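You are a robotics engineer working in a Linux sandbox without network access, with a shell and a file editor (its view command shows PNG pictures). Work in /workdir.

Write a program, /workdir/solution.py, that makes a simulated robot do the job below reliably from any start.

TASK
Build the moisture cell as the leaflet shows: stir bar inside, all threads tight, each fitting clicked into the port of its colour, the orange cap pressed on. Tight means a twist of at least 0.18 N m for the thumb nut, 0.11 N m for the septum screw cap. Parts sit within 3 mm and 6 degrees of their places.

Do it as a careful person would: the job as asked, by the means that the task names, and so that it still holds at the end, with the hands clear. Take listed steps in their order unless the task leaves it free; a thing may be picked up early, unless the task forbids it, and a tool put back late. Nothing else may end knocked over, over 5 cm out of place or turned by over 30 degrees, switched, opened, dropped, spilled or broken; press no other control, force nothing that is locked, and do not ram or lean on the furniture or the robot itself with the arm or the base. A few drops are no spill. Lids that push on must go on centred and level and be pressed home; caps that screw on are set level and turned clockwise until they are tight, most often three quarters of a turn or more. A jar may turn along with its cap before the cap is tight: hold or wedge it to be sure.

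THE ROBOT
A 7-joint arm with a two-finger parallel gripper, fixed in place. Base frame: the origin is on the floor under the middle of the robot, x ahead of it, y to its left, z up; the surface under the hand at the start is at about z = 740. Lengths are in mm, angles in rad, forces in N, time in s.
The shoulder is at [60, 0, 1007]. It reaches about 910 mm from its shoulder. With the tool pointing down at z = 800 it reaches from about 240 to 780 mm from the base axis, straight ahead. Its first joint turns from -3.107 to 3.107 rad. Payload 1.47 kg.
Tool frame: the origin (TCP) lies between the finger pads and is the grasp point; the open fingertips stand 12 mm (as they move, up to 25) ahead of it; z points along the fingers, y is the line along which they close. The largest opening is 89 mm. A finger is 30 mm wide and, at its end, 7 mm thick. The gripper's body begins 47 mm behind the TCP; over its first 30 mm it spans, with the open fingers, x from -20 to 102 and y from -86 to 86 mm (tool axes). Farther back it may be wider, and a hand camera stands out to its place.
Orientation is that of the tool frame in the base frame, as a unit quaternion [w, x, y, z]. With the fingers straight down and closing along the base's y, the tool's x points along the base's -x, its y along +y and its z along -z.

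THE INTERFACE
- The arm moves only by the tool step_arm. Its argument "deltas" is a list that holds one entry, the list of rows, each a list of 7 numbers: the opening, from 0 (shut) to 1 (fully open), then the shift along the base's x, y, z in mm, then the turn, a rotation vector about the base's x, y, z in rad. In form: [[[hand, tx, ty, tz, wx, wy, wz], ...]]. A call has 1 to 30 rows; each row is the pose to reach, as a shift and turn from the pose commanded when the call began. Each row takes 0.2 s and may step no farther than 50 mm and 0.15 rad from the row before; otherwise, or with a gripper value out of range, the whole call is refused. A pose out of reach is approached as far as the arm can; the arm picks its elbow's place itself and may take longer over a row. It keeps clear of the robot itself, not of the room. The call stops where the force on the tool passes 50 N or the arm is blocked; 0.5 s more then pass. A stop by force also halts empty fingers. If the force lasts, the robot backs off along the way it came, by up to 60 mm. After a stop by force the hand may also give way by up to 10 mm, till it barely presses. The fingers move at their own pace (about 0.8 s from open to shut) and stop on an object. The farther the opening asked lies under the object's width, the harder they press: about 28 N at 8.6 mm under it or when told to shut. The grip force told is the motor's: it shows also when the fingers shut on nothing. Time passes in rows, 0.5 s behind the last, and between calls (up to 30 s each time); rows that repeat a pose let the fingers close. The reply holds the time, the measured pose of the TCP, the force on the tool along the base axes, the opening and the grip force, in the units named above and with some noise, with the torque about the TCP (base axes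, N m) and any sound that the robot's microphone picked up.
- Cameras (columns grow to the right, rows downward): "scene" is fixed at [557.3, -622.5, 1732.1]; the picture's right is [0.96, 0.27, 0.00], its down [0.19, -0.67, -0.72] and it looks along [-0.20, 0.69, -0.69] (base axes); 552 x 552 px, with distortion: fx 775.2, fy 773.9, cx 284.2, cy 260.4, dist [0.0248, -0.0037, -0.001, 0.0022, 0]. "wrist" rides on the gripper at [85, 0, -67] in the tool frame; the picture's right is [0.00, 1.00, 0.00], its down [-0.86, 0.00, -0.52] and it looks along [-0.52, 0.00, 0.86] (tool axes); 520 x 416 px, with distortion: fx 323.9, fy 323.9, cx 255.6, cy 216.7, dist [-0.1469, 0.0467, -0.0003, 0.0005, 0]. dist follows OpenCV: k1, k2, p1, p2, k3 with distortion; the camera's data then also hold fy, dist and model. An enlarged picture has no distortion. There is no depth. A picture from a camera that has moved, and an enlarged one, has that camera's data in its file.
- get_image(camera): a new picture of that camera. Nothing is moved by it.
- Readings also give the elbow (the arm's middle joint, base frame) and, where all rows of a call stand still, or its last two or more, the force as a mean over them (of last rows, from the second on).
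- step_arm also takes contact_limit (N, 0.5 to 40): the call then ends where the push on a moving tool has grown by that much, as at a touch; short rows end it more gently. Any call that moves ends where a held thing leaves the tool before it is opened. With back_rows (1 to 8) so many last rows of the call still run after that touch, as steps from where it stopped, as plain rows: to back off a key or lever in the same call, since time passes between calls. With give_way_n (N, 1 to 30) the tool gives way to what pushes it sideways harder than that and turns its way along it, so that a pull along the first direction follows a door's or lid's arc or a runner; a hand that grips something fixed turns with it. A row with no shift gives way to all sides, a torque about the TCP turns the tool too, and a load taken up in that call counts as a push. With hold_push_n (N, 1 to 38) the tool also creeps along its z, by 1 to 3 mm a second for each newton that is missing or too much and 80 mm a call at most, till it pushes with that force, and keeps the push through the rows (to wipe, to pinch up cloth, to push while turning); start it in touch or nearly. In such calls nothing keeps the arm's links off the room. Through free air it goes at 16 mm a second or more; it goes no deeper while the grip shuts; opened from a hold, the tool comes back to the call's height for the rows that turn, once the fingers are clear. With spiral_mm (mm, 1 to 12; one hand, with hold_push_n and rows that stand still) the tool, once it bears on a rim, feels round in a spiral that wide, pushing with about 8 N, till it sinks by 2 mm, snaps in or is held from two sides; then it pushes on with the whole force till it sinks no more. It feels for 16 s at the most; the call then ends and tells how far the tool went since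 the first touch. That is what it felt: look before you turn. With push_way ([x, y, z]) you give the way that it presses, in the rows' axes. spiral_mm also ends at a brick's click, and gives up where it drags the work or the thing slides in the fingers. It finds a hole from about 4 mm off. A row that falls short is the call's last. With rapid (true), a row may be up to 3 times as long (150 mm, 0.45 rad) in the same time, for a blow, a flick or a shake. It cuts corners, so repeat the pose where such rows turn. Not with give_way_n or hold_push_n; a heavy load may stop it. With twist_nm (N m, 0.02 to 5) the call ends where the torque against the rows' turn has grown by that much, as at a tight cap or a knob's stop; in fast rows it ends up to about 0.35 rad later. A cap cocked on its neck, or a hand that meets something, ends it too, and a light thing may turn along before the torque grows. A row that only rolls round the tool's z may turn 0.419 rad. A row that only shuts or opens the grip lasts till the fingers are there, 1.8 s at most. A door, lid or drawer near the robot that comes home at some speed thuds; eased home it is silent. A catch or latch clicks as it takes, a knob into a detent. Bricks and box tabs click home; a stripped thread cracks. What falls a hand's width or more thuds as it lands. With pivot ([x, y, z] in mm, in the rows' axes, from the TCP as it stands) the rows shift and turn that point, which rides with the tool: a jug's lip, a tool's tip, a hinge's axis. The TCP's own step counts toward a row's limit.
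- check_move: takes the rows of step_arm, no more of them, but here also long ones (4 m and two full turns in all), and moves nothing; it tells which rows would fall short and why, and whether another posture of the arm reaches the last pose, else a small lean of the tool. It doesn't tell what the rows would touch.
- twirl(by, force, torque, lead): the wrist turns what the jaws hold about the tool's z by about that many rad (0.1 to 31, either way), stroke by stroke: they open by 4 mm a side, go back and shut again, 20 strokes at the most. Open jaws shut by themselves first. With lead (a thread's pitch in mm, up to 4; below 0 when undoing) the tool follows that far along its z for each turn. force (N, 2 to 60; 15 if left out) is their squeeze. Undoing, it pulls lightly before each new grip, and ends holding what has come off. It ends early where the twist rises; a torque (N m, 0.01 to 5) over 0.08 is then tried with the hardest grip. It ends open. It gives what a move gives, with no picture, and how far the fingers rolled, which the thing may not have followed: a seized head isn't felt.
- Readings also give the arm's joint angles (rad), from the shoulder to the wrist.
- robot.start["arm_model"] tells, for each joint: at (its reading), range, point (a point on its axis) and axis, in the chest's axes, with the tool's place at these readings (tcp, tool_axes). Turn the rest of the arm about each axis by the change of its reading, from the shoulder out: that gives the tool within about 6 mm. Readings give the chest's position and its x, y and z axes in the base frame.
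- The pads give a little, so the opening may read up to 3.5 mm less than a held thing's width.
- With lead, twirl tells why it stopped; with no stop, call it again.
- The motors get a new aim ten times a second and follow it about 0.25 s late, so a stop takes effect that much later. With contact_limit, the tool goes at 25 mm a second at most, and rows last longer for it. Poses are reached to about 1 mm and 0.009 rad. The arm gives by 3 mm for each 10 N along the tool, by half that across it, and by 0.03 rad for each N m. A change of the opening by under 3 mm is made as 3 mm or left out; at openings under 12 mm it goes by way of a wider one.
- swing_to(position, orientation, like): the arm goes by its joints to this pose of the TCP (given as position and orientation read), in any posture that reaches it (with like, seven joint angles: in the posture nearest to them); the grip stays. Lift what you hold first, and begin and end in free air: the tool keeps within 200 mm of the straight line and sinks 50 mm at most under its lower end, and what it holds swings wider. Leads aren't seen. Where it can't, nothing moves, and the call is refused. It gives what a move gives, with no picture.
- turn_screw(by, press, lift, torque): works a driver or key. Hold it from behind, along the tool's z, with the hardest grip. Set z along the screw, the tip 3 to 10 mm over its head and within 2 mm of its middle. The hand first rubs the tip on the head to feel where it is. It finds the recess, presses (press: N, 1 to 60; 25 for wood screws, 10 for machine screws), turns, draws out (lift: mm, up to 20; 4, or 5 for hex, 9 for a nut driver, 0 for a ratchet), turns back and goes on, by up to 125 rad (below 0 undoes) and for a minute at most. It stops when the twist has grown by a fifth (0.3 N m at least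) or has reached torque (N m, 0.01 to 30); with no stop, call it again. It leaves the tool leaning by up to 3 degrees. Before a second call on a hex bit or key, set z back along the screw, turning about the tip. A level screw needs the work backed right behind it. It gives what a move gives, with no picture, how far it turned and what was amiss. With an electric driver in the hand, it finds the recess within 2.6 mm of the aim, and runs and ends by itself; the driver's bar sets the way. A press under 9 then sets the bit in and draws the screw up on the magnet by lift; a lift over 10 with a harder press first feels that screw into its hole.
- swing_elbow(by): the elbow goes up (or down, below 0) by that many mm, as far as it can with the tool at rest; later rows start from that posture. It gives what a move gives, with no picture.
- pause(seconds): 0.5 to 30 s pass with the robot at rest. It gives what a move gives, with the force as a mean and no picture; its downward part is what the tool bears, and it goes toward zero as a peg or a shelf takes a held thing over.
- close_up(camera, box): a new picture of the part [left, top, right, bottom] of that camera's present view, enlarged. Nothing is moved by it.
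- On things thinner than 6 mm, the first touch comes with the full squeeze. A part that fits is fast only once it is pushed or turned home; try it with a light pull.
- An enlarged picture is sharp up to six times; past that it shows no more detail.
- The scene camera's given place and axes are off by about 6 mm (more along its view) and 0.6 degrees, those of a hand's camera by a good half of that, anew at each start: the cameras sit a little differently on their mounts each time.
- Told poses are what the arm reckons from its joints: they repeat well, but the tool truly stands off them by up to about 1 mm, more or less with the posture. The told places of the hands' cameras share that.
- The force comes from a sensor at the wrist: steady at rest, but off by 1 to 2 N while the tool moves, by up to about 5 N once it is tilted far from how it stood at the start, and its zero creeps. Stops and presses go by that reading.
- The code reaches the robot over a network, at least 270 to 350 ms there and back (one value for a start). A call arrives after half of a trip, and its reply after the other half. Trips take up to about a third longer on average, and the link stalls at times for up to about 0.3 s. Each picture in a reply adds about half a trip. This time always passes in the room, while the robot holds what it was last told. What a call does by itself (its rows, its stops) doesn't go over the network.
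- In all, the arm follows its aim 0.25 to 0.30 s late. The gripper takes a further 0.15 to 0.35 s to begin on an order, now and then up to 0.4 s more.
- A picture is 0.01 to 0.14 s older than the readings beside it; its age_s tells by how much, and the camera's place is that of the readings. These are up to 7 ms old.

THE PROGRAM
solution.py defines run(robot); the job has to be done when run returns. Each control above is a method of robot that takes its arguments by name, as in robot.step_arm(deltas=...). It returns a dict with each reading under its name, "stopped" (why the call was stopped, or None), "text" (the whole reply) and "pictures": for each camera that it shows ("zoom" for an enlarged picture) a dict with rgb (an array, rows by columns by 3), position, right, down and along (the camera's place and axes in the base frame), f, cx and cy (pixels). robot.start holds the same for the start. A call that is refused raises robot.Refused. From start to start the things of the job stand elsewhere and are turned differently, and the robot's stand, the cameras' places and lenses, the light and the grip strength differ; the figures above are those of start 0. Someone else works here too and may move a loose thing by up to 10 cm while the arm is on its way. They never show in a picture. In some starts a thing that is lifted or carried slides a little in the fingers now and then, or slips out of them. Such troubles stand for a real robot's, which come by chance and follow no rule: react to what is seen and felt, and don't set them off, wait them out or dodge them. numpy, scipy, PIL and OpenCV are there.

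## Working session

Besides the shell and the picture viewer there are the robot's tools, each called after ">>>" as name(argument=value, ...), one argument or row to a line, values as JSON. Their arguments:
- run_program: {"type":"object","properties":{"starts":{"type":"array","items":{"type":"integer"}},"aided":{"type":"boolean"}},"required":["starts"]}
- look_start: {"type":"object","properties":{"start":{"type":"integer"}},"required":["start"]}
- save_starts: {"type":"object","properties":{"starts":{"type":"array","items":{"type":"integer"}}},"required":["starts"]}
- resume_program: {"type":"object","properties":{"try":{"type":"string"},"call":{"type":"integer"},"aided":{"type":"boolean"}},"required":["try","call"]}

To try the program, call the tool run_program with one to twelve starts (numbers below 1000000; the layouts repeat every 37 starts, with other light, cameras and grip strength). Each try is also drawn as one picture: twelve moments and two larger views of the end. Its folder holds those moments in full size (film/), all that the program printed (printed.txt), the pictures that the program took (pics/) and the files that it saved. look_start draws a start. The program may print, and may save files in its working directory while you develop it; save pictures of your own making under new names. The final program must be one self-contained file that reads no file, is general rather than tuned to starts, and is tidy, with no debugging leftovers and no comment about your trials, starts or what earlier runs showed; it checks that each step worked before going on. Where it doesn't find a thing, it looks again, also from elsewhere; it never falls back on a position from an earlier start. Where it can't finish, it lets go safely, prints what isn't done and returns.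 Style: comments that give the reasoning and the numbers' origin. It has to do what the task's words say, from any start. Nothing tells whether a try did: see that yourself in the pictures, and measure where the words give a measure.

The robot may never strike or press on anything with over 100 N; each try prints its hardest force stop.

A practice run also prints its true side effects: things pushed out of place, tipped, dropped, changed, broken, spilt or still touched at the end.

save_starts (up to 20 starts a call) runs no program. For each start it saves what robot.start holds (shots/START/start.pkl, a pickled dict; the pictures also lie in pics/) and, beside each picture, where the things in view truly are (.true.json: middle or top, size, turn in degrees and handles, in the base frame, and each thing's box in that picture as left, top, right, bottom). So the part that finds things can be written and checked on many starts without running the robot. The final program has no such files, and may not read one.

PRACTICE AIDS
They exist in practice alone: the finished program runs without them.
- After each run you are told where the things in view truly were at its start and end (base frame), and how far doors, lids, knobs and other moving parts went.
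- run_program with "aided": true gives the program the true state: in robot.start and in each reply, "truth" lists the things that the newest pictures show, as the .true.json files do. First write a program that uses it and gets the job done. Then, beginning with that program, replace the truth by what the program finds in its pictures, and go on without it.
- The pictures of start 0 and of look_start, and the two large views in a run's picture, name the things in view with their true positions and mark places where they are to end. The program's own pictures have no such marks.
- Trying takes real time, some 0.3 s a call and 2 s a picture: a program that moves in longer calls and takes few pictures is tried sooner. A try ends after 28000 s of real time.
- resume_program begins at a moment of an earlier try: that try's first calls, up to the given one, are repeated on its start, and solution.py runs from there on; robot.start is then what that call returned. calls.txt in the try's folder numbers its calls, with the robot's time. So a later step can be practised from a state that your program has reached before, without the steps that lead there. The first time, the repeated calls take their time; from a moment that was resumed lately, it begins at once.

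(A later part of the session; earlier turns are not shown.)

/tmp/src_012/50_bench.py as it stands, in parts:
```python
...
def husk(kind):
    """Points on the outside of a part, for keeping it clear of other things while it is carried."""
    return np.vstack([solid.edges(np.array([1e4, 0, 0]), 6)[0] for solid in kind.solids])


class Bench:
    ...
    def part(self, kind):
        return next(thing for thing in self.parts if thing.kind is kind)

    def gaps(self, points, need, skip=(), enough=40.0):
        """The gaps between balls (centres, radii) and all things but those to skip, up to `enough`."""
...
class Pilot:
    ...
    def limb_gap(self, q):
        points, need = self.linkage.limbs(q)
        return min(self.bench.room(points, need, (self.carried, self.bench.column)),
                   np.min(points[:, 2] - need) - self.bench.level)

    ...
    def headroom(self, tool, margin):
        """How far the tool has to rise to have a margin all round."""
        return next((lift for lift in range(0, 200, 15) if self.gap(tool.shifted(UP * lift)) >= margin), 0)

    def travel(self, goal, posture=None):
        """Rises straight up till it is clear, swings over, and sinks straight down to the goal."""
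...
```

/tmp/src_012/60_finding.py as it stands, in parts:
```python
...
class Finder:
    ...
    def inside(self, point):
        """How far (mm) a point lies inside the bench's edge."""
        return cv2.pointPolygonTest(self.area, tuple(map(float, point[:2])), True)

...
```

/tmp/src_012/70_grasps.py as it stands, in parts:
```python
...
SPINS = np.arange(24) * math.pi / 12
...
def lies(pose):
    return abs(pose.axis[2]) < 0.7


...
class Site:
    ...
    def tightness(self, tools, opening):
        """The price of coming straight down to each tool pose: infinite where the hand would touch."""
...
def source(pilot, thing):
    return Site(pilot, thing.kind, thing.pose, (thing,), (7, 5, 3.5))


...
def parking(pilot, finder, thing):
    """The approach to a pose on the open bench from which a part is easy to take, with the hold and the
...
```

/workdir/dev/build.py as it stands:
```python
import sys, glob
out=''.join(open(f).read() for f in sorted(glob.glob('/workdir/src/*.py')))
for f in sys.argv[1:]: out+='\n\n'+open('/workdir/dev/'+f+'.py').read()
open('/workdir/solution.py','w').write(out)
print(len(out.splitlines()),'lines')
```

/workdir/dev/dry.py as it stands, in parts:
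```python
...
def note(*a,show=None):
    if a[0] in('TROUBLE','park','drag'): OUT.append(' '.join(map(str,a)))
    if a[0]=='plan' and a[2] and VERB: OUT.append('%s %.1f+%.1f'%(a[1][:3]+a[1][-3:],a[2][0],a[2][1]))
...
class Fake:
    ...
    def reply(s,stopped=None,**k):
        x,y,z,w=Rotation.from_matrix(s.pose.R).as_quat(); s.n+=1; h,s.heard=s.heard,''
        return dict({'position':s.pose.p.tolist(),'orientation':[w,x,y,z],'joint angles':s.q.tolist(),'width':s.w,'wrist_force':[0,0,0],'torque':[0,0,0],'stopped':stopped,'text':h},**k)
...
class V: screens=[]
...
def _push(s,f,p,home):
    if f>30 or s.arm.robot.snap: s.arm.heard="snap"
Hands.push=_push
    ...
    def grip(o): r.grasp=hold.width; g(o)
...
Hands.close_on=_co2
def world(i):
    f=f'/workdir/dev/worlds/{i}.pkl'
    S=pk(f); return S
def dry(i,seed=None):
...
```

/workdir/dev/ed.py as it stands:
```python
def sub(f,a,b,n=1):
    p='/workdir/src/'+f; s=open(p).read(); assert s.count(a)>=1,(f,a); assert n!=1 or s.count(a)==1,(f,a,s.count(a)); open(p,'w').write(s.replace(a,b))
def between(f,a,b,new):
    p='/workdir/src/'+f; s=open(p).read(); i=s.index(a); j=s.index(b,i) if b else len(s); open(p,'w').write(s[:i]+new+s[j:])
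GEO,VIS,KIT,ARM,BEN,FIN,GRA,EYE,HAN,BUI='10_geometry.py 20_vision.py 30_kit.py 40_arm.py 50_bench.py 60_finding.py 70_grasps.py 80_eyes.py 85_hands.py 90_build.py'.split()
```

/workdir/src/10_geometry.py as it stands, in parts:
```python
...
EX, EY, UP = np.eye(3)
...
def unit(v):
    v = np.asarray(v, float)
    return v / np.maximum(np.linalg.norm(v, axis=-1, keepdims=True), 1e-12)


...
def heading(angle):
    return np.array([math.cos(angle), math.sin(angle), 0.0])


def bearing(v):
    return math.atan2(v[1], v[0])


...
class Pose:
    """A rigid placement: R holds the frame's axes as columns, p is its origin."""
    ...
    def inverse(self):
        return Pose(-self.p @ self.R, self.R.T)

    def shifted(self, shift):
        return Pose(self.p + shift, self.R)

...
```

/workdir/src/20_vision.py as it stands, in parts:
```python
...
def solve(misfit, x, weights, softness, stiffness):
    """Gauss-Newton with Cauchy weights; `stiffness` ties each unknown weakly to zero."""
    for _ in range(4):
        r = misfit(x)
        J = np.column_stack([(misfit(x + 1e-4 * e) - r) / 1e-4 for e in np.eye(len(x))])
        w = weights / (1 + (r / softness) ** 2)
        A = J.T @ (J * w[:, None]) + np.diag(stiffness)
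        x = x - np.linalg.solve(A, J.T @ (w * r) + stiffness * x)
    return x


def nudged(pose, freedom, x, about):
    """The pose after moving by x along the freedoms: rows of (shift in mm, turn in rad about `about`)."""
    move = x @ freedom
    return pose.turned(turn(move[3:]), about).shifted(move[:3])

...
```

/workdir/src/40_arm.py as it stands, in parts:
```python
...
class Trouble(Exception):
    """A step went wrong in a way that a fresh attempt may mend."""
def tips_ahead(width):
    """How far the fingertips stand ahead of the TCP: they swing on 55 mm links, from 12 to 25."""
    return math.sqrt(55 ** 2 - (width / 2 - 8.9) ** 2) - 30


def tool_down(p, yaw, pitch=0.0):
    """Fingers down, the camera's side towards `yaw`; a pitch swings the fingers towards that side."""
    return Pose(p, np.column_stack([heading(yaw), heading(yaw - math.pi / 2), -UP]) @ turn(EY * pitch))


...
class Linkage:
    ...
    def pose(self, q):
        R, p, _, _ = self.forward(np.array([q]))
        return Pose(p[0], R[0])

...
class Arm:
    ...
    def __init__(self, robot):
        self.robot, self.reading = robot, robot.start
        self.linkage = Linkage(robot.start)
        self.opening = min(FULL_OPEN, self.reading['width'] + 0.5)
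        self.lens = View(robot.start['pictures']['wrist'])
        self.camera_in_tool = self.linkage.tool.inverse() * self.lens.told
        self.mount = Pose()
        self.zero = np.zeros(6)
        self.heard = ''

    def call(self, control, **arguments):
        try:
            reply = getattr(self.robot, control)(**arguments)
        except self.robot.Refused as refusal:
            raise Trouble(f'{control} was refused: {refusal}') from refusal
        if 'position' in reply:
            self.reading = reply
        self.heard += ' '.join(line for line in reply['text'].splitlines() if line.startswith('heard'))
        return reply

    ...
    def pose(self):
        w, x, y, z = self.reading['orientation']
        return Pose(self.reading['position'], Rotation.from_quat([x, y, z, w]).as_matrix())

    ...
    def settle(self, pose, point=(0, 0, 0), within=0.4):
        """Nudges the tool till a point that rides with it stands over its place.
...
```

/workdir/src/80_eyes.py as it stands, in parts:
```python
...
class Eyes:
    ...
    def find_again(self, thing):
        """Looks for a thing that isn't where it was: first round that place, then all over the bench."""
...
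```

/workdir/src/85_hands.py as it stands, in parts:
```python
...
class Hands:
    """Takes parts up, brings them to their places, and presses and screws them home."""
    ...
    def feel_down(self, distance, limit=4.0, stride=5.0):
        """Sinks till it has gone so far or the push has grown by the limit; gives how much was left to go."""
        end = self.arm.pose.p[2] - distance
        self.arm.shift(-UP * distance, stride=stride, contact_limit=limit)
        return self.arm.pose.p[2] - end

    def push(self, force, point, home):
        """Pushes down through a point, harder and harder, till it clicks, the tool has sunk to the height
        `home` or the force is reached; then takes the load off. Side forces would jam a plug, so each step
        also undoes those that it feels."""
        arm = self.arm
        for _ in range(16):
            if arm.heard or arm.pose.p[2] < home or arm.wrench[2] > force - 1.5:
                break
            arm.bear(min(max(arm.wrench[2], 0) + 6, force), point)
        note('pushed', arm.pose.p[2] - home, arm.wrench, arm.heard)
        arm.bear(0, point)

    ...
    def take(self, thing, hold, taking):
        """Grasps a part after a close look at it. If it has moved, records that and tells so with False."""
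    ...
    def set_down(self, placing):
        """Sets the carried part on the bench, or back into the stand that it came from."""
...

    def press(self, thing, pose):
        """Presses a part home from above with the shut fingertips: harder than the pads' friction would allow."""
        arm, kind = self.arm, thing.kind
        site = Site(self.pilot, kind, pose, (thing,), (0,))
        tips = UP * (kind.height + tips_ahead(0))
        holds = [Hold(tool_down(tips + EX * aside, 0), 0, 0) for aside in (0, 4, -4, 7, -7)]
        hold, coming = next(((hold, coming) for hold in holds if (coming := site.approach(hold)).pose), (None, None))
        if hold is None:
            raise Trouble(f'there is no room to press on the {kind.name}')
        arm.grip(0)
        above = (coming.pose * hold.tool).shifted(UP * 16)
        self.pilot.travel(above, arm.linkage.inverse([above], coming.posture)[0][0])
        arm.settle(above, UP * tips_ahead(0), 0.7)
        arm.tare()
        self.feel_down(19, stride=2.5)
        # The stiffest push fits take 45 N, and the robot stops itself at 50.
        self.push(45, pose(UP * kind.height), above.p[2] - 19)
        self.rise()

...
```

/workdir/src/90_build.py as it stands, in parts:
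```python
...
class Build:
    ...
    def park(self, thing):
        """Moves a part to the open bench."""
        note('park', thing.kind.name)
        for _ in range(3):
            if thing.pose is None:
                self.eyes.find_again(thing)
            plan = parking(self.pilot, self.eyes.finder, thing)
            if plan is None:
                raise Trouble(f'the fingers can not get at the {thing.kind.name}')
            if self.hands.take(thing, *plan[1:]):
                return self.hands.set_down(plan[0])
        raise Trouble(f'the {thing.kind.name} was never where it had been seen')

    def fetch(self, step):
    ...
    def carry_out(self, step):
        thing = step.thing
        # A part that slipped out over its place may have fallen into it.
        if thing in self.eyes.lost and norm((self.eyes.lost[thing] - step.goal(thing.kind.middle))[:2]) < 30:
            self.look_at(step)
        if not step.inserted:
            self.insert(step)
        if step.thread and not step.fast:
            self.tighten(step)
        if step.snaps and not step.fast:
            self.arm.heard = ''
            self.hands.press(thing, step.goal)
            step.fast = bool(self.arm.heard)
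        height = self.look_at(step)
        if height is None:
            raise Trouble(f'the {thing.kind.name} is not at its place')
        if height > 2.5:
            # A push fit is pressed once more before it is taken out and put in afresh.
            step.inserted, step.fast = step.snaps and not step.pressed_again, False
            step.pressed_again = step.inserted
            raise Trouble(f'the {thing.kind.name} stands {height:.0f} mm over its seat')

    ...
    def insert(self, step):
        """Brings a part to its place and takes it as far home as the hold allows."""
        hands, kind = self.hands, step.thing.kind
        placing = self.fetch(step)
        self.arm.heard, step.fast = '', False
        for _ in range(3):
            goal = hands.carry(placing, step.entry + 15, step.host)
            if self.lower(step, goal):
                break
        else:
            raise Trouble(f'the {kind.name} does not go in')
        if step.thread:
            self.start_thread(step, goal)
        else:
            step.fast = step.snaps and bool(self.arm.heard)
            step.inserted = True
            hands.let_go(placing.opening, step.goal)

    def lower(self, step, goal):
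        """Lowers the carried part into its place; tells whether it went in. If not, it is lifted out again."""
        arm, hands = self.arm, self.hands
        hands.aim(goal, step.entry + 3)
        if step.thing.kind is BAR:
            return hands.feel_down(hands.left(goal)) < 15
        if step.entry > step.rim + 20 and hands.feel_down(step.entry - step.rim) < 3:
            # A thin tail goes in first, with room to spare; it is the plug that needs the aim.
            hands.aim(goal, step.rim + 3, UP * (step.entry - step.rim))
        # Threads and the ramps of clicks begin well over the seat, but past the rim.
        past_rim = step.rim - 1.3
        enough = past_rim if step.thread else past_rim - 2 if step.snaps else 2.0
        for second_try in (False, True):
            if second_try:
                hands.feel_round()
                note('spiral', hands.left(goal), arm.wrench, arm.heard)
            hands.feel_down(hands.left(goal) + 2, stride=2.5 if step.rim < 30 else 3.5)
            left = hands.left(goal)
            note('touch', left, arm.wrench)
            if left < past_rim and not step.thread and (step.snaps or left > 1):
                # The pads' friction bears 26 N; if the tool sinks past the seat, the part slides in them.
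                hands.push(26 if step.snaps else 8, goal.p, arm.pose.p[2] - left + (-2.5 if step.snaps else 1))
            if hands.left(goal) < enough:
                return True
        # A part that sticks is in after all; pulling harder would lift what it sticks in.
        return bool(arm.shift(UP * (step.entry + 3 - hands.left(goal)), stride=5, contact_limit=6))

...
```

```bash
cd /workdir/dev; cp -r ../src /tmp/src_014; cat > /tmp/e.py <<'EOF'
import sys; sys.path.insert(0,'/workdir/dev')
from ed import *
# clicks
sub(ARM,"        self.heard = ''\n","        self.clicked = False  # whether a click has been heard since this was last reset\n")
sub(ARM,"""        self.heard += ' '.join(line for line in reply['text'].splitlines() if line.startswith('heard'))
""","""        self.clicked |= any(line.startswith('heard') and ('snap' in line or 'click' in line)
                            for line in reply['text'].splitlines())
""")
sub(HAN,"if arm.heard or arm.pose","if arm.clicked or arm.pose")
sub(HAN,"arm.wrench, arm.heard)","arm.wrench, arm.clicked)")
sub(BUI,"arm.wrench, arm.heard)","arm.wrench, arm.clicked)")
sub(BUI,"""            self.arm.heard = ''
            self.hands.press(thing, step.goal)
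            step.fast = bool(self.arm.heard)
""","""            self.arm.clicked = False
            self.hands.press(thing, step.goal)
            step.fast = self.arm.clicked
""")
sub(BUI,"        if height > 2.5:\n            # A push fit","        if height > 2.5 or (step.snaps and not step.fast):\n            # A push fit")
sub(BUI,"raise Trouble(f'the {thing.kind.name} stands {height:.0f} mm over its seat')","raise Trouble(f'the {thing.kind.name} is not home and stands {height:.0f} mm over its seat')")
sub(BUI,"self.arm.heard, step.fast = '', False","self.arm.clicked = step.fast = False")
sub(BUI,"step.fast = step.snaps and bool(self.arm.heard)","step.fast = step.snaps and self.arm.clicked")
# shove
open('/workdir/src/'+GRA,'a').write('''

def slides(pilot, finder, thing):
    """Shifts by which a part can be slid over the bench without meeting anything, into the most room first."""
    bench, points, ranked = pilot.bench, thing.pose(husk(thing.kind)), []
    # A lying part has to be pushed nearly along its axis, or it would roll away.
    ways = [(bearing(thing.pose.axis) + end + askew, abs(askew)) for end in (0, math.pi)
            for askew in (0, 0.2, -0.2, 0.4, -0.4)] if lies(thing.pose) else [(spin, 0) for spin in SPINS]
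    for (yaw, askew), distance in itertools.product(ways, (30, 50, 70)):
        shift = heading(yaw) * distance
        path = np.array([points + shift * share for share in np.linspace(0.1, 1, 10)])
        if bench.room(path, 0, (thing,)) > -1.5 and finder.inside(thing.middle + shift) > 40:
            room = np.mean(bench.gaps(path[-1], 0, (thing,), 30))
            ranked.append((0.05 * distance + 10 * askew - room, shift))
    return [shift for _, shift in sorted(ranked, key=lambda pair: pair[0])]


def shoving(pilot, finder, thing):
    """For a part that no grasp can reach: the tool pose of the shut fingers just behind it, its posture, and the
    shift that pushes the part into the open; or None."""
    site, points = source(pilot, thing), thing.pose(husk(thing.kind))
    for shift in slides(pilot, finder, thing):
        way = unit(shift)
        rear = points[points @ way < np.min(points @ way) + 3].mean(0)
        for lean, side, rise, facing in itertools.product((0, 0.2, -0.2, 0.4, -0.4), (0, 6, -6, 12, -12), (1.2, 4.2), (1, -1)):
            # A finger's back pushes. It slopes, so that the fingers' middle starts 17 mm behind the part.
            R = tool_down((0, 0, 0), bearing(way) + facing * math.pi / 2, lean).R
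            tip = rear - way * 17 + np.cross(UP, way) * side
            tip[2] = pilot.bench.level + rise + 14 * abs(math.sin(lean))
            tools = [Pose(tip - R[:, 2] * tips_ahead(0) + shift * share, R) for share in np.linspace(0, 1, 6)]
            if (rear - tip) @ R[:, 2] < 0 and site.tightness(tools, 0).max() < np.inf:
                postures, awkward = pilot.linkage.inverse(tools)
                if awkward.max() < 5 and all(pilot.limb_gap(posture) > 0 for posture in postures):
                    return tools[0], postures[0], shift
    return None
''')
sub(HAN,'''    def press(self, thing, pose):''','''    def shove(self, thing, tool, posture, shift):
        """Slides a part over the bench with the shut fingers, which come down behind it at a tool pose."""
        arm = self.arm
        arm.grip(0)
        above = tool.shifted(UP * self.pilot.headroom(tool, 10))
        self.pilot.travel(above, arm.linkage.inverse([above], posture)[0][0])
        arm.settle(above, UP * tips_ahead(0), 0.7)
        if self.feel_down(arm.pose.p[2] - tool.p[2]) < 2.5:
            arm.shift(shift, stride=5, contact_limit=6)
            arm.shift(-unit(shift) * 3)
        self.rise()
        self.eyes.find_again(thing)

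    def press(self, thing, pose):''')
sub(BUI,'''        for _ in range(3):
            if thing.pose is None:
                self.eyes.find_again(thing)
            plan = parking(self.pilot, self.eyes.finder, thing)
            if plan is None:
                raise Trouble(f'the fingers can not get at the {thing.kind.name}')
            if self.hands.take(thing, *plan[1:]):
                return self.hands.set_down(plan[0])
        raise Trouble(f'the {thing.kind.name} was never where it had been seen')
''','''        for _ in range(4):
            if thing.pose is None:
                self.eyes.find_again(thing)
            if plan := parking(self.pilot, self.eyes.finder, thing):
                if self.hands.take(thing, *plan[1:]):
                    return self.hands.set_down(plan[0])
            elif plan := shoving(self.pilot, self.eyes.finder, thing):
                note('drag', plan[0].p, plan[0].axis, plan[2])
                self.hands.shove(thing, *plan)
            else:
                break
        raise Trouble(f'the fingers can not get at the {thing.kind.name}')
''')
EOF
python /tmp/e.py
python - <<'EOF'
p='/workdir/dev/dry.py'; s=open(p).read()
s=s.replace('s.arm.heard="snap"','s.arm.clicked=True')
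s=s.replace("def world(i):","""_sh=Hands.shove
def _sh2(s,thing,tool,posture,shift):
    s.eyes.find_again=lambda t:setattr(t,'pose',t.pose.shifted(shift-unit(shift)*4))
    _sh(s,thing,tool,posture,shift)
Hands.shove=_sh2
def world(i):""")
open(p,'w').write(s)
EOF
python dry.py 1; ls ../runs | tr '\n' ' '
```

```text
1 None ok 307 calls 40s | park port stopper; drag [506.24  96.43 765.48] [ 0.  0. -1.] [-29.47  -5.62   0.  ]; park thumb nut
002_start0 003_start0 004_start0 005_start0 006_start1 006_start2 006_start3 007_start1 008_start1 009_start0 009_start1 009_start10 009_start11 009_start12 009_start13 009_start4 009_start5 009_start6 009_start7 009_start8 009_start9 010_start0 010_start10 010_start4 010_start9 011_start0 011_start10 012_start0 012_start10 012_start3 012_start4 013_start0 014_start0 014_start10 014_start2 014_start3 014_start4 014_start7 
```

```bash
cd /workdir; python dev/build.py hook y1; cp -r src /tmp/src_015
```

```text
2239 lines
```

>>> run_program(
  starts=[1,5,6,8,9,11,12,13,14,15,16,17],
  aided=true,
)

```text
start 1: the program ran to its end; ended at 1155 s after 405 calls; force stops 0; side effects: none; picture: runs/015_start1/film.png
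truly, at the start (base frame, mm): glass cell middle [471.0, 603.0, 776.0], turned 167.0 degrees; cell stir bar middle [455.0, 495.0, 744.0], turned 11.0 degrees; seal ring middle [320.0, 621.0, 746.0], turned -80.0 degrees; cell lid middle [280.0, 267.0, 754.0], turned -109.0 degrees; septum middle [433.0, 328.0, 748.0], turned -79.0 degrees; sieve cartridge middle [572.0, -91.0, 769.0], turned 142.0 degrees; thumb nut middle [534.0, 255.0, 748.0], turned 134.0 degrees; thumb nut middle [225.0, 576.0, 748.0], turned 164.0 degrees; septum screw cap middle [530.0, 381.0, 750.0], turned 108.0 degrees; platinum electrode middle [448.0, -32.0, 798.0], turned -83.0 degrees; dosing tip middle [459.0, -132.0, 795.0], turned -83.0 degrees; drain tube middle [453.0, -82.0, 795.0], turned -83.0 degrees; port stopper middle [464.0, 103.0, 749.0], turned 53.0 degrees; drying tube middle [245.0, -173.0, 750.0], turned -127.0 degrees; drying tube cap middle [545.0, -24.0, 753.0], turned 21.0 degrees; moisture cell leaflet middle [727.0, 235.0, 873.0], turned -99.0 degrees
truly, at the end (base frame, mm): glass cell middle [429.0, 200.0, 811.0], turned 4.0 degrees; cell lid middle [429.0, 200.0, 864.0], turned -90.0 degrees; septum middle [429.0, 200.0, 879.0], turned -110.0 degrees; thumb nut middle [448.0, 136.0, 868.0], turned -87.0 degrees; thumb nut middle [448.0, 264.0, 868.0], turned -28.0 degrees; septum screw cap middle [429.0, 200.0, 880.0], turned -76.0 degrees; platinum electrode middle [437.0, 227.0, 862.0], turned -107.0 degrees; dosing tip middle [437.0, 174.0, 859.0], turned 71.0 degrees; drain tube middle [453.0, -82.0, 795.0], turned -83.0 degrees; drying tube middle [457.0, 201.0, 885.0], turned -31.0 degrees; drying tube cap middle [457.0, 201.0, 922.0], turned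 -112.0 degrees; moisture cell leaflet middle [727.0, 235.0, 873.0], turned -99.0 degrees; septum stand middle [343.0, 460.0, 747.0], turned -90.0 degrees; sieve stand middle [253.0, 10.0, 753.0], turned -90.0 degrees; electrode holder stand middle [453.0, -82.0, 772.0], turned -83.0 degrees; stopper stand middle [358.0, -70.0, 754.0], turned -90.0 degrees
Trying again: the fingers can not get at the port stopper.
Trying again: the fingers can not get at the port stopper.
Trying again: the arm was stopped on its way.
Trying again: the fingers can not get at the port stopper.
Trying again: the fingers can not get at the port stopper.
Trying again: the fingers can not get at the port stopper.
Trying again: the fingers can not get at the port stopper.
Trying again: the fingers can not get at the port stopper.
Trying again: the fingers can not get at the port stopper.
Stopped: the fingers can not get at the port stopper. Not done: port stopper, drain tube.

start 5: the program ran to its end; ended at 1154 s after 443 calls; force stops 0; side effects: none; picture: runs/015_start5/film.png
truly, at the start (base frame, mm): glass cell middle [526.0, 477.0, 776.0], turned 135.0 degrees; cell stir bar middle [400.0, 569.0, 744.0], turned 21.0 degrees; seal ring middle [159.0, 643.0, 746.0], turned -149.0 degrees; cell lid middle [364.0, 254.0, 754.0], turned -52.0 degrees; septum middle [264.0, 322.0, 748.0], turned 161.0 degrees; sieve cartridge middle [517.0, 242.0, 748.0], turned -42.0 degrees; thumb nut middle [363.0, 450.0, 748.0], turned -126.0 degrees; thumb nut middle [287.0, 674.0, 748.0], turned -103.0 degrees; septum screw cap middle [89.0, 576.0, 750.0], turned 104.0 degrees; platinum electrode middle [647.0, 205.0, 798.0], turned -53.0 degrees; dosing tip middle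 [706.0, 125.0, 795.0], turned -53.0 degrees; drain tube middle [677.0, 165.0, 795.0], turned -53.0 degrees; port stopper middle [731.0, 225.0, 748.0], turned 165.0 degrees; drying tube middle [602.0, -43.0, 750.0], turned 44.0 degrees; drying tube cap middle [576.0, 26.0, 753.0], turned -88.0 degrees; sieve stand middle [490.0, 80.0, 753.0], turned -45.0 degrees
truly, at the end (base frame, mm): cell lid middle [480.0, 339.0, 864.0], turned -45.0 degrees; septum middle [479.0, 339.0, 879.0], turned 136.0 degrees; thumb nut middle [448.0, 397.0, 868.0], turned -110.0 degrees; thumb nut middle [539.0, 307.0, 868.0], turned -14.0 degrees; septum screw cap middle [480.0, 339.0, 880.0], turned 96.0 degrees; platinum electrode middle [467.0, 364.0, 862.0], turned -88.0 degrees; dosing tip middle [504.0, 326.0, 859.0], turned 101.0 degrees; drain tube middle [452.0, 334.0, 859.0], turned 9.0 degrees; port stopper middle [475.0, 311.0, 877.0], turned -64.0 degrees; drying tube middle [499.0, 358.0, 885.0], turned 120.0 degrees; drying tube cap middle [499.0, 358.0, 922.0], turned -4.0 degrees; sieve stand middle [490.0, 80.0, 753.0], turned -45.0 degrees; septum stand middle [235.0, 462.0, 747.0], turned -45.0 degrees; moisture cell leaflet middle [681.0, 554.0, 873.0], turned -47.0 degrees; electrode holder stand middle [676.0, 164.0, 772.0], turned -53.0 degrees; stopper stand middle [621.0, 98.0, 754.0], turned -45.0 degrees
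The moisture cell is built.

start 6: the program ran to its end; ended at 1157 s after 462 calls; force stops 0; side effects: none; picture: runs/015_start6/film.png
truly, at the start (base frame, mm): glass cell middle [380.0, 608.0, 776.0], turned 32.0 degrees; cell stir bar middle [166.0, 687.0, 744.0], turned -110.0 degrees; seal ring middle [62.0, 629.0, 746.0], turned 151.0 degrees; cell lid middle [308.0, 383.0, 754.0], turned -64.0 degrees; septum middle [234.0, 783.0, 748.0], turned 146.0 degrees; sieve cartridge middle [587.0, 106.0, 769.0], turned -149.0 degrees; thumb nut middle [323.0, 721.0, 748.0], turned -18.0 degrees; thumb nut middle [248.0, 717.0, 748.0], turned -163.0 degrees; septum screw cap middle [311.0, 537.0, 750.0], turned 103.0 degrees; platinum electrode middle [609.0, 297.0, 798.0], turned -41.0 degrees; dosing tip middle [684.0, 231.0, 795.0], turned -41.0 degrees; drain tube middle [647.0, 264.0, 795.0], turned -41.0 degrees; port stopper middle [658.0, 372.0, 748.0], turned 108.0 degrees; drying tube middle [379.0, 281.0, 750.0], turned 44.0 degrees; drying tube cap middle [425.0, 280.0, 753.0], turned 9.0 degrees; septum stand middle [200.0, 568.0, 747.0], turned -45.0 degrees
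truly, at the end (base frame, mm): glass cell middle [444.0, 443.0, 811.0], turned 101.0 degrees; seal ring middle [445.0, 444.0, 844.0], turned 106.0 degrees; cell lid middle [445.0, 444.0, 864.0], turned -45.0 degrees; thumb nut middle [413.0, 503.0, 868.0], turned -66.0 degrees; thumb nut middle [503.0, 413.0, 868.0], turned 127.0 degrees; septum screw cap middle [445.0, 444.0, 880.0], turned -3.0 degrees; platinum electrode middle [432.0, 469.0, 862.0], turned 13.0 degrees; dosing tip middle [470.0, 431.0, 859.0], turned -146.0 degrees; drain tube middle [417.0, 439.0, 859.0], turned 102.0 degrees; port stopper middle [440.0, 416.0, 877.0], turned -85.0 degrees; drying tube middle [465.0, 464.0, 885.0], turned 139.0 degrees; drying tube cap middle [465.0, 464.0, 922.0], turned 8.0 degrees; moisture cell leaflet middle [653.0, 596.0, 873.0], turned -40.0 degrees; sieve stand middle [455.0, 186.0, 753.0], turned -45.0 degrees; septum stand middle [200.0, 568.0, 747.0], turned -45.0 degrees; electrode holder stand middle [645.0, 263.0, 772.0], turned -41.0 degrees
The moisture cell is built.

start 8: the program ran to its end; ended at 1046 s after 402 calls; force stops 0; side effects: none; picture: runs/015_start8/film.png
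truly, at the start (base frame, mm): glass cell middle [381.0, 589.0, 776.0], turned 103.0 degrees; cell stir bar middle [158.0, 586.0, 744.0], turned -151.0 degrees; seal ring middle [276.0, 721.0, 746.0], turned -21.0 degrees; cell lid middle [337.0, 264.0, 754.0], turned -13.0 degrees; septum middle [129.0, 559.0, 748.0], turned 125.0 degrees; sieve cartridge middle [256.0, 368.0, 769.0], turned 57.0 degrees; thumb nut middle [139.0, 453.0, 748.0], turned 29.0 degrees; thumb nut middle [109.0, 661.0, 748.0], turned -141.0 degrees; septum screw cap middle [287.0, 440.0, 750.0], turned -147.0 degrees; platinum electrode middle [654.0, 201.0, 798.0], turned -54.0 degrees; dosing tip middle [713.0, 121.0, 795.0], turned -54.0 degrees; drain tube middle [683.0, 161.0, 795.0], turned -54.0 degrees; port stopper middle [628.0, 348.0, 748.0], turned -64.0 degrees; drying tube middle [753.0, 263.0, 750.0], turned -22.0 degrees; drying tube cap middle [557.0, 467.0, 753.0], turned 87.0 degrees; septum stand middle [200.0, 497.0, 747.0], turned -45.0 degrees
truly, at the end (base frame, mm): glass cell middle [444.0, 373.0, 811.0], turned 60.0 degrees; seal ring middle [444.0, 374.0, 844.0], turned -56.0 degrees; cell lid middle [444.0, 374.0, 864.0], turned -45.0 degrees; septum middle [445.0, 374.0, 879.0], turned 136.0 degrees; thumb nut middle [503.0, 342.0, 868.0], turned -7.0 degrees; thumb nut middle [413.0, 433.0, 868.0], turned -132.0 degrees; septum screw cap middle [444.0, 374.0, 880.0], turned -121.0 degrees; platinum electrode middle [432.0, 399.0, 862.0], turned -97.0 degrees; dosing tip middle [469.0, 362.0, 859.0], turned 63.0 degrees; drain tube middle [417.0, 370.0, 859.0], turned -13.0 degrees; port stopper middle [440.0, 347.0, 878.0], turned -106.0 degrees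; drying tube middle [464.0, 394.0, 885.0], turned -46.0 degrees; drying tube cap middle [464.0, 394.0, 922.0], turned 148.0 degrees; septum stand middle [200.0, 497.0, 747.0], turned -45.0 degrees; sieve stand middle [455.0, 115.0, 753.0], turned -45.0 degrees; moisture cell leaflet middle [673.0, 590.0, 873.0], turned -51.0 degrees
The moisture cell is built.

start 9: the program ran to its end; ended at 1223 s after 461 calls; force stops 0; side effects: none; picture: runs/015_start9/film.png
truly, at the start (base frame, mm): glass cell middle [370.0, 560.0, 776.0], turned 98.0 degrees; cell stir bar middle [152.0, 573.0, 744.0], turned 20.0 degrees; seal ring middle [226.0, 691.0, 746.0], turned 17.0 degrees; cell lid middle [348.0, 353.0, 754.0], turned -57.0 degrees; septum middle [237.0, 329.0, 748.0], turned -90.0 degrees; sieve cartridge middle [459.0, 254.0, 769.0], turned -134.0 degrees; thumb nut middle [70.0, 586.0, 748.0], turned -171.0 degrees; thumb nut middle [149.0, 505.0, 748.0], turned 96.0 degrees; septum screw cap middle [213.0, 406.0, 750.0], turned 21.0 degrees; platinum electrode middle [670.0, 331.0, 798.0], turned -63.0 degrees; dosing tip middle [716.0, 242.0, 795.0], turned -63.0 degrees; drain tube middle [693.0, 286.0, 795.0], turned -63.0 degrees; port stopper middle [366.0, 212.0, 748.0], turned -151.0 degrees; drying tube middle [605.0, 329.0, 750.0], turned -3.0 degrees; drying tube cap middle [565.0, 76.0, 753.0], turned -149.0 degrees; septum stand middle [235.0, 532.0, 747.0], turned -45.0 degrees
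truly, at the end (base frame, mm): glass cell middle [479.0, 408.0, 811.0], turned 96.0 degrees; seal ring middle [479.0, 408.0, 844.0], turned -151.0 degrees; cell lid middle [479.0, 409.0, 864.0], turned -45.0 degrees; septum middle [480.0, 410.0, 879.0], turned -111.0 degrees; thumb nut middle [448.0, 468.0, 868.0], turned 149.0 degrees; thumb nut middle [539.0, 378.0, 868.0], turned 45.0 degrees; septum screw cap middle [479.0, 409.0, 880.0], turned -7.0 degrees; platinum electrode middle [467.0, 434.0, 862.0], turned -38.0 degrees; dosing tip middle [504.0, 396.0, 859.0], turned 44.0 degrees; drain tube middle [452.0, 405.0, 859.0], turned -93.0 degrees; port stopper middle [475.0, 382.0, 877.0], turned -75.0 degrees; drying tube middle [499.0, 429.0, 885.0], turned -59.0 degrees; drying tube cap middle [499.0, 429.0, 922.0], turned -113.0 degrees; stopper stand middle [595.0, 236.0, 754.0], turned -63.0 degrees; septum stand middle [235.0, 532.0, 747.0], turned -45.0 degrees; sieve stand middle [490.0, 151.0, 753.0], turned -45.0 degrees
The moisture cell is built.

start 11: the program ran to its end; ended at 1218 s after 481 calls; force stops 0; side effects: none; picture: runs/015_start11/film.png
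truly, at the start (base frame, mm): glass cell middle [387.0, 556.0, 776.0], turned -145.0 degrees; cell stir bar middle [282.0, 494.0, 744.0], turned -141.0 degrees; seal ring middle [71.0, 603.0, 746.0], turned -166.0 degrees; cell lid middle [309.0, 301.0, 754.0], turned 145.0 degrees; septum middle [284.0, 446.0, 748.0], turned -150.0 degrees; sieve cartridge middle [415.0, 221.0, 769.0], turned -27.0 degrees; thumb nut middle [185.0, 404.0, 748.0], turned -132.0 degrees; thumb nut middle [232.0, 574.0, 748.0], turned -43.0 degrees; septum screw cap middle [129.0, 379.0, 750.0], turned -100.0 degrees; platinum electrode middle [628.0, 289.0, 798.0], turned -50.0 degrees; dosing tip middle [692.0, 213.0, 795.0], turned -50.0 degrees; drain tube middle [660.0, 251.0, 795.0], turned -50.0 degrees; port stopper middle [462.0, 36.0, 748.0], turned 139.0 degrees; drying tube middle [536.0, 154.0, 750.0], turned 130.0 degrees; drying tube cap middle [384.0, 157.0, 753.0], turned -20.0 degrees; septum stand middle [200.0, 497.0, 747.0], turned -45.0 degrees
truly, at the end (base frame, mm): glass cell middle [444.0, 374.0, 811.0], turned -162.0 degrees; cell lid middle [444.0, 373.0, 864.0], turned -45.0 degrees; thumb nut middle [503.0, 342.0, 868.0], turned -36.0 degrees; thumb nut middle [413.0, 433.0, 868.0], turned -38.0 degrees; septum screw cap middle [444.0, 373.0, 880.0], turned -179.0 degrees; platinum electrode middle [431.0, 398.0, 862.0], turned 107.0 degrees; dosing tip middle [469.0, 360.0, 859.0], turned -77.0 degrees; drain tube middle [416.0, 368.0, 859.0], turned -165.0 degrees; port stopper middle [439.0, 345.0, 877.0], turned -106.0 degrees; drying tube middle [464.0, 392.0, 885.0], turned -10.0 degrees; drying tube cap middle [464.0, 392.0, 922.0],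 turned -67.0 degrees; moisture cell leaflet middle [622.0, 588.0, 873.0], turned -47.0 degrees; electrode holder stand middle [660.0, 251.0, 772.0], turned -50.0 degrees; sieve stand middle [455.0, 115.0, 753.0], turned -45.0 degrees; septum stand middle [200.0, 497.0, 747.0], turned -45.0 degrees; stopper stand middle [587.0, 170.0, 754.0], turned -75.0 degrees
The moisture cell is built.

start 12: the program ran to its end; ended at 1345 s after 689 calls; force stops 0; side effects: none; picture: runs/015_start12/film.png
truly, at the start (base frame, mm): glass cell middle [197.0, 627.0, 776.0], turned 9.0 degrees; cell stir bar middle [368.0, 514.0, 744.0], turned -114.0 degrees; seal ring middle [519.0, 703.0, 746.0], turned 122.0 degrees; cell lid middle [396.0, 297.0, 754.0], turned -51.0 degrees; septum middle [517.0, 470.0, 748.0], turned 59.0 degrees; sieve cartridge middle [654.0, 288.0, 769.0], turned 141.0 degrees; thumb nut middle [254.0, 380.0, 748.0], turned -161.0 degrees; thumb nut middle [434.0, 162.0, 748.0], turned -32.0 degrees; septum screw cap middle [208.0, 428.0, 750.0], turned 147.0 degrees; platinum electrode middle [723.0, 331.0, 798.0], turned -49.0 degrees; dosing tip middle [789.0, 256.0, 795.0], turned -49.0 degrees; drain tube middle [756.0, 293.0, 795.0], turned -49.0 degrees; port stopper middle [552.0, 226.0, 748.0], turned -136.0 degrees; drying tube middle [771.0, 68.0, 750.0], turned -81.0 degrees; drying tube cap middle [657.0, -26.0, 753.0], turned 103.0 degrees; septum stand middle [271.0, 497.0, 747.0], turned -45.0 degrees
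truly, at the end (base frame, mm): glass cell middle [515.0, 372.0, 811.0], turned 10.0 degrees; cell stir bar middle [519.0, 372.0, 783.0], turned -153.0 degrees; seal ring middle [453.0, 415.0, 821.0], turned 5.0 degrees; cell lid middle [331.0, 267.0, 754.0], turned -6.0 degrees; septum middle [500.0, 508.0, 747.0], turned -163.0 degrees; sieve cartridge middle [654.0, 288.0, 769.0], turned 141.0 degrees; thumb nut middle [254.0, 380.0, 748.0], turned -161.0 degrees; thumb nut middle [434.0, 162.0, 748.0], turned -32.0 degrees; septum screw cap middle [208.0, 428.0, 750.0], turned 147.0 degrees; platinum electrode middle [723.0, 331.0, 798.0], turned -49.0 degrees; dosing tip middle [789.0, 256.0, 795.0], turned -49.0 degrees; drain tube middle [756.0, 293.0, 795.0], turned -49.0 degrees; port stopper middle [552.0, 226.0, 748.0], turned -136.0 degrees; drying tube middle [771.0, 68.0, 750.0], turned -81.0 degrees; drying tube cap middle [657.0, -26.0, 753.0], turned 103.0 degrees; sieve stand middle [523.0, 134.0, 753.0], turned -52.0 degrees
Trying again: the fingers met something on their way to the septum.
Trying again: the fingers did not close on the septum.
Trying again: the lid does not go in.
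Trying again: the lid does not go in.
Trying again: the lid does not go in.
Trying again: the lid does not go in.
Trying again: the lid does not go in.
Trying again: the lid does not go in.
Stopped: the lid does not go in. Not done: lid, thumb nut, thumb nut, septum, septum screw cap, drying tube, sieve cartridge, orange cap, dosing tip, electrode, port stopper, drain tube.

start 13: the program ran to its end; ended at 1049 s after 424 calls; force stops 0; side effects: none; picture: runs/015_start13/film.png
truly, at the start (base frame, mm): glass cell middle [322.0, 501.0, 776.0], turned -5.0 degrees; cell stir bar middle [34.0, 530.0, 744.0], turned -22.0 degrees; seal ring middle [269.0, 646.0, 746.0], turned 97.0 degrees; cell lid middle [245.0, 311.0, 754.0], turned -52.0 degrees; septum middle [435.0, 446.0, 748.0], turned -41.0 degrees; sieve cartridge middle [344.0, 175.0, 769.0], turned 134.0 degrees; thumb nut middle [384.0, 214.0, 748.0], turned 87.0 degrees; thumb nut middle [-60.0, 545.0, 748.0], turned -47.0 degrees; septum screw cap middle [184.0, 422.0, 750.0], turned -79.0 degrees; platinum electrode middle [569.0, 232.0, 798.0], turned -48.0 degrees; dosing tip middle [635.0, 158.0, 795.0], turned -48.0 degrees; drain tube middle [602.0, 195.0, 795.0], turned -48.0 degrees; port stopper middle [617.0, 277.0, 748.0], turned -172.0 degrees; drying tube middle [609.0, 46.0, 750.0], turned 22.0 degrees; drying tube cap middle [473.0, 415.0, 753.0], turned 153.0 degrees; sieve stand middle [384.0, 115.0, 753.0], turned -45.0 degrees
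truly, at the end (base frame, mm): glass cell middle [374.0, 374.0, 811.0], turned 16.0 degrees; cell lid middle [373.0, 375.0, 864.0], turned -45.0 degrees; septum middle [374.0, 375.0, 879.0], turned 47.0 degrees; thumb nut middle [433.0, 342.0, 868.0], turned 161.0 degrees; thumb nut middle [342.0, 433.0, 868.0], turned -33.0 degrees; septum screw cap middle [373.0, 375.0, 880.0], turned -86.0 degrees; platinum electrode middle [361.0, 400.0, 862.0], turned 164.0 degrees; dosing tip middle [398.0, 362.0, 859.0], turned 9.0 degrees; drain tube middle [346.0, 370.0, 859.0], turned -78.0 degrees; port stopper middle [369.0, 347.0, 878.0], turned -60.0 degrees; drying tube middle [393.0, 395.0, 885.0], turned 135.0 degrees; drying tube cap middle [393.0, 395.0, 922.0], turned -162.0 degrees; moisture cell leaflet middle [631.0, 503.0, 873.0], turned -44.0 degrees; septum stand middle [129.0, 497.0, 747.0], turned -45.0 degrees; sieve stand middle [384.0, 115.0, 753.0], turned -45.0 degrees; stopper stand middle [515.0, 133.0, 754.0], turned -45.0 degrees
The moisture cell is built.

start 14: the program ran to its end; ended at 1097 s after 430 calls; force stops 0; side effects: none; picture: runs/015_start14/film.png
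truly, at the start (base frame, mm): glass cell middle [58.0, 523.0, 776.0], turned -67.0 degrees; cell stir bar middle [364.0, 476.0, 744.0], turned 90.0 degrees; seal ring middle [215.0, 659.0, 746.0], turned 180.0 degrees; cell lid middle [359.0, 176.0, 754.0], turned 107.0 degrees; septum middle [89.0, 433.0, 748.0], turned -131.0 degrees; sieve cartridge middle [444.0, 90.0, 769.0], turned -70.0 degrees; thumb nut middle [526.0, 362.0, 748.0], turned 58.0 degrees; thumb nut middle [416.0, 487.0, 748.0], turned -111.0 degrees; septum screw cap middle [244.0, 318.0, 750.0], turned -148.0 degrees; platinum electrode middle [674.0, 192.0, 798.0], turned -27.0 degrees; dosing tip middle [763.0, 146.0, 795.0], turned -27.0 degrees; drain tube middle [719.0, 169.0, 795.0], turned -27.0 degrees; port stopper middle [618.0, -27.0, 748.0], turned 46.0 degrees; drying tube middle [718.0, 32.0, 751.0], turned -6.0 degrees; drying tube cap middle [716.0, -67.0, 753.0], turned -58.0 degrees; septum stand middle [200.0, 426.0, 747.0], turned -45.0 degrees
truly, at the end (base frame, mm): glass cell middle [444.0, 303.0, 811.0], turned -107.0 degrees; cell lid middle [444.0, 303.0, 864.0], turned -45.0 degrees; thumb nut middle [503.0, 272.0, 868.0], turned -95.0 degrees; thumb nut middle [413.0, 362.0, 868.0], turned 120.0 degrees; septum screw cap middle [444.0, 303.0, 880.0], turned -77.0 degrees; platinum electrode middle [431.0, 328.0, 862.0], turned -68.0 degrees; dosing tip middle [469.0, 290.0, 859.0], turned 86.0 degrees; drain tube middle [416.0, 298.0, 859.0], turned -61.0 degrees; port stopper middle [439.0, 275.0, 878.0], turned -106.0 degrees; drying tube middle [463.0, 322.0, 885.0], turned 18.0 degrees; drying tube cap middle [463.0, 322.0, 922.0], turned 144.0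 degrees; moisture cell leaflet middle [672.0, 468.0, 873.0], turned -49.0 degrees; septum stand middle [200.0, 426.0, 747.0], turned -45.0 degrees; sieve stand middle [455.0, 45.0, 753.0], turned -45.0 degrees; electrode holder stand middle [719.0, 170.0, 772.0], turned -28.0 degrees; stopper stand middle [630.0, 63.0, 754.0], turned -41.0 degrees
The moisture cell is built.

start 15: the program ran to its end; ended at 447 s after 281 calls; force stops 0; side effects: none; picture: runs/015_start15/film.png
truly, at the start (base frame, mm): glass cell middle [342.0, 596.0, 776.0], turned -71.0 degrees; cell stir bar middle [286.0, 503.0, 744.0], turned 146.0 degrees; seal ring middle [201.0, 697.0, 746.0], turned -30.0 degrees; cell lid middle [328.0, 265.0, 754.0], turned 48.0 degrees; septum middle [317.0, 453.0, 748.0], turned 136.0 degrees; sieve cartridge middle [434.0, 212.0, 769.0], turned -27.0 degrees; thumb nut middle [521.0, 238.0, 748.0], turned -44.0 degrees; thumb nut middle [83.0, 542.0, 748.0], turned 103.0 degrees; septum screw cap middle [242.0, 306.0, 750.0], turned -105.0 degrees; platinum electrode middle [618.0, 250.0, 798.0], turned -44.0 degrees; dosing tip middle [689.0, 181.0, 795.0], turned -44.0 degrees; drain tube middle [654.0, 216.0, 795.0], turned -44.0 degrees; port stopper middle [686.0, 58.0, 748.0], turned -70.0 degrees; drying tube middle [654.0, 137.0, 750.0], turned 101.0 degrees; drying tube cap middle [600.0, 1.0, 753.0], turned 164.0 degrees; sieve stand middle [455.0, 115.0, 753.0], turned -45.0 degrees
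truly, at the end (base frame, mm): glass cell middle [315.0, 640.0, 779.0], turned -72.0 degrees; cell stir bar middle [286.0, 503.0, 744.0], turned 146.0 degrees; seal ring middle [201.0, 697.0, 746.0], turned -30.0 degrees; cell lid middle [328.0, 265.0, 754.0], turned 48.0 degrees; septum middle [317.0, 453.0, 748.0], turned 136.0 degrees; sieve cartridge middle [434.0, 212.0, 769.0], turned -27.0 degrees; thumb nut middle [521.0, 238.0, 748.0], turned -44.0 degrees; thumb nut middle [83.0, 542.0, 748.0], turned 103.0 degrees; septum screw cap middle [242.0, 306.0, 750.0], turned -105.0 degrees; platinum electrode middle [618.0, 250.0, 798.0], turned -44.0 degrees; dosing tip middle [689.0, 181.0, 795.0], turned -44.0 degrees; drain tube middle [654.0, 216.0, 795.0], turned -44.0 degrees; port stopper middle [686.0, 58.0, 748.0], turned -70.0 degrees; drying tube middle [654.0, 137.0, 750.0], turned 101.0 degrees; drying tube cap middle [600.0, 1.0, 753.0], turned 164.0 degrees; septum stand middle [200.0, 497.0, 747.0], turned -45.0 degrees
Trying again: the hand met something on its way up.
Trying again: the glass cell was not found.
Trying again: the glass cell was not found.
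Trying again: the glass cell was not found.
Trying again: the glass cell was not found.
Trying again: the glass cell was not found.
Stopped: the glass cell was not found. Not done: glass cell, stir bar, seal ring, lid, thumb nut, thumb nut, septum, septum screw cap, drying tube, sieve cartridge, orange cap, dosing tip, electrode, port stopper, drain tube.

start 16: the program ran to its end; ended at 544 s after 353 calls; force stops 0; side effects: none; picture: runs/015_start16/film.png
truly, at the start (base frame, mm): glass cell middle [176.0, 798.0, 776.0], turned 55.0 degrees; cell stir bar middle [47.0, 551.0, 744.0], turned -55.0 degrees; seal ring middle [87.0, 700.0, 746.0], turned -15.0 degrees; cell lid middle [273.0, 390.0, 754.0], turned 139.0 degrees; septum middle [371.0, 557.0, 748.0], turned 98.0 degrees; sieve cartridge middle [410.0, 153.0, 748.0], turned -59.0 degrees; thumb nut middle [380.0, 249.0, 748.0], turned -28.0 degrees; thumb nut middle [306.0, 729.0, 748.0], turned 143.0 degrees; septum screw cap middle [301.0, 526.0, 750.0], turned -40.0 degrees; platinum electrode middle [639.0, 365.0, 798.0], turned -42.0 degrees; dosing tip middle [713.0, 298.0, 795.0], turned -42.0 degrees; drain tube middle [676.0, 332.0, 795.0], turned -42.0 degrees; port stopper middle [544.0, 344.0, 748.0], turned 160.0 degrees; drying tube middle [609.0, 469.0, 750.0], turned 70.0 degrees; drying tube cap middle [467.0, 306.0, 753.0], turned -54.0 degrees; septum stand middle [200.0, 568.0, 747.0], turned -45.0 degrees
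truly, at the end (base frame, mm): glass cell middle [445.0, 445.0, 811.0], turned -84.0 degrees; cell stir bar middle [437.0, 435.0, 783.0], turned -151.0 degrees; seal ring middle [525.0, 416.0, 770.0], turned -7.0 degrees; cell lid middle [273.0, 390.0, 754.0], turned 139.0 degrees; sieve cartridge middle [410.0, 153.0, 748.0], turned -59.0 degrees; thumb nut middle [380.0, 249.0, 748.0], turned -28.0 degrees; thumb nut middle [306.0, 729.0, 748.0], turned 143.0 degrees; septum screw cap middle [301.0, 526.0, 750.0], turned -40.0 degrees; platinum electrode middle [639.0, 365.0, 798.0], turned -42.0 degrees; dosing tip middle [713.0, 298.0, 795.0], turned -42.0 degrees; drain tube middle [676.0, 332.0, 795.0], turned -42.0 degrees; port stopper middle [540.0, 346.0, 748.0], turned 160.0 degrees; drying tube middle [609.0, 469.0, 750.0], turned 70.0 degrees; drying tube cap middle [467.0, 306.0, 753.0], turned -54.0 degrees; stopper stand middle [585.0, 204.0, 754.0], turned -45.0 degrees; electrode holder stand middle [676.0, 332.0, 772.0], turned -42.0 degrees
Trying again: the seal ring is not at its place.
Trying again: the seal ring was not found.
Trying again: the seal ring was not found.
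Trying again: the seal ring was not found.
Trying again: the seal ring was not found.
Trying again: the seal ring was not found.
Stopped: the seal ring was not found. Not done: seal ring, lid, thumb nut, thumb nut, septum, septum screw cap, drying tube, sieve cartridge, orange cap, dosing tip, electrode, port stopper, drain tube.

start 17: the program ran to its end; ended at 1106 s after 440 calls; force stops 0; side effects: none; picture: runs/015_start17/film.png
truly, at the start (base frame, mm): glass cell middle [208.0, 589.0, 776.0], turned 128.0 degrees; cell stir bar middle [104.0, 408.0, 744.0], turned -112.0 degrees; seal ring middle [-12.0, 649.0, 746.0], turned 19.0 degrees; cell lid middle [221.0, 305.0, 754.0], turned 167.0 degrees; septum middle [46.0, 430.0, 748.0], turned 92.0 degrees; sieve cartridge middle [399.0, 284.0, 769.0], turned 52.0 degrees; thumb nut middle [378.0, 218.0, 748.0], turned 78.0 degrees; thumb nut middle [154.0, 444.0, 748.0], turned 115.0 degrees; septum screw cap middle [201.0, 489.0, 750.0], turned -37.0 degrees; platinum electrode middle [516.0, 278.0, 798.0], turned -48.0 degrees; dosing tip middle [582.0, 203.0, 795.0], turned -48.0 degrees; drain tube middle [549.0, 240.0, 795.0], turned -48.0 degrees; port stopper middle [608.0, 134.0, 748.0], turned -158.0 degrees; drying tube middle [646.0, 289.0, 750.0], turned -72.0 degrees; drying tube cap middle [488.0, 49.0, 753.0], turned 45.0 degrees; sieve stand middle [349.0, 151.0, 753.0], turned -45.0 degrees
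truly, at the end (base frame, mm): glass cell middle [339.0, 410.0, 811.0], turned -83.0 degrees; cell lid middle [338.0, 409.0, 864.0], turned -45.0 degrees; septum middle [337.0, 409.0, 879.0], turned 34.0 degrees; thumb nut middle [397.0, 378.0, 868.0], turned 82.0 degrees; thumb nut middle [307.0, 468.0, 868.0], turned 61.0 degrees; septum screw cap middle [338.0, 409.0, 880.0], turned -92.0 degrees; platinum electrode middle [325.0, 434.0, 862.0], turned -136.0 degrees; dosing tip middle [363.0, 397.0, 859.0], turned 47.0 degrees; drain tube middle [310.0, 405.0, 859.0], turned -35.0 degrees; port stopper middle [333.0, 382.0, 877.0], turned -88.0 degrees; drying tube middle [357.0, 429.0, 885.0], turned 136.0 degrees; drying tube cap middle [357.0, 429.0, 922.0], turned 79.0 degrees; moisture cell leaflet middle [444.0, 632.0, 873.0], turned -37.0 degrees; septum stand middle [94.0, 532.0, 747.0], turned -45.0 degrees; sieve stand middle [349.0, 151.0, 753.0], turned -45.0 degrees; electrode holder stand middle [548.0, 240.0, 772.0], turned -49.0 degrees
Trying again: the fingers did not close on the glass cell.
Trying again: the hand met something on its way up.
The moisture cell is built.
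```

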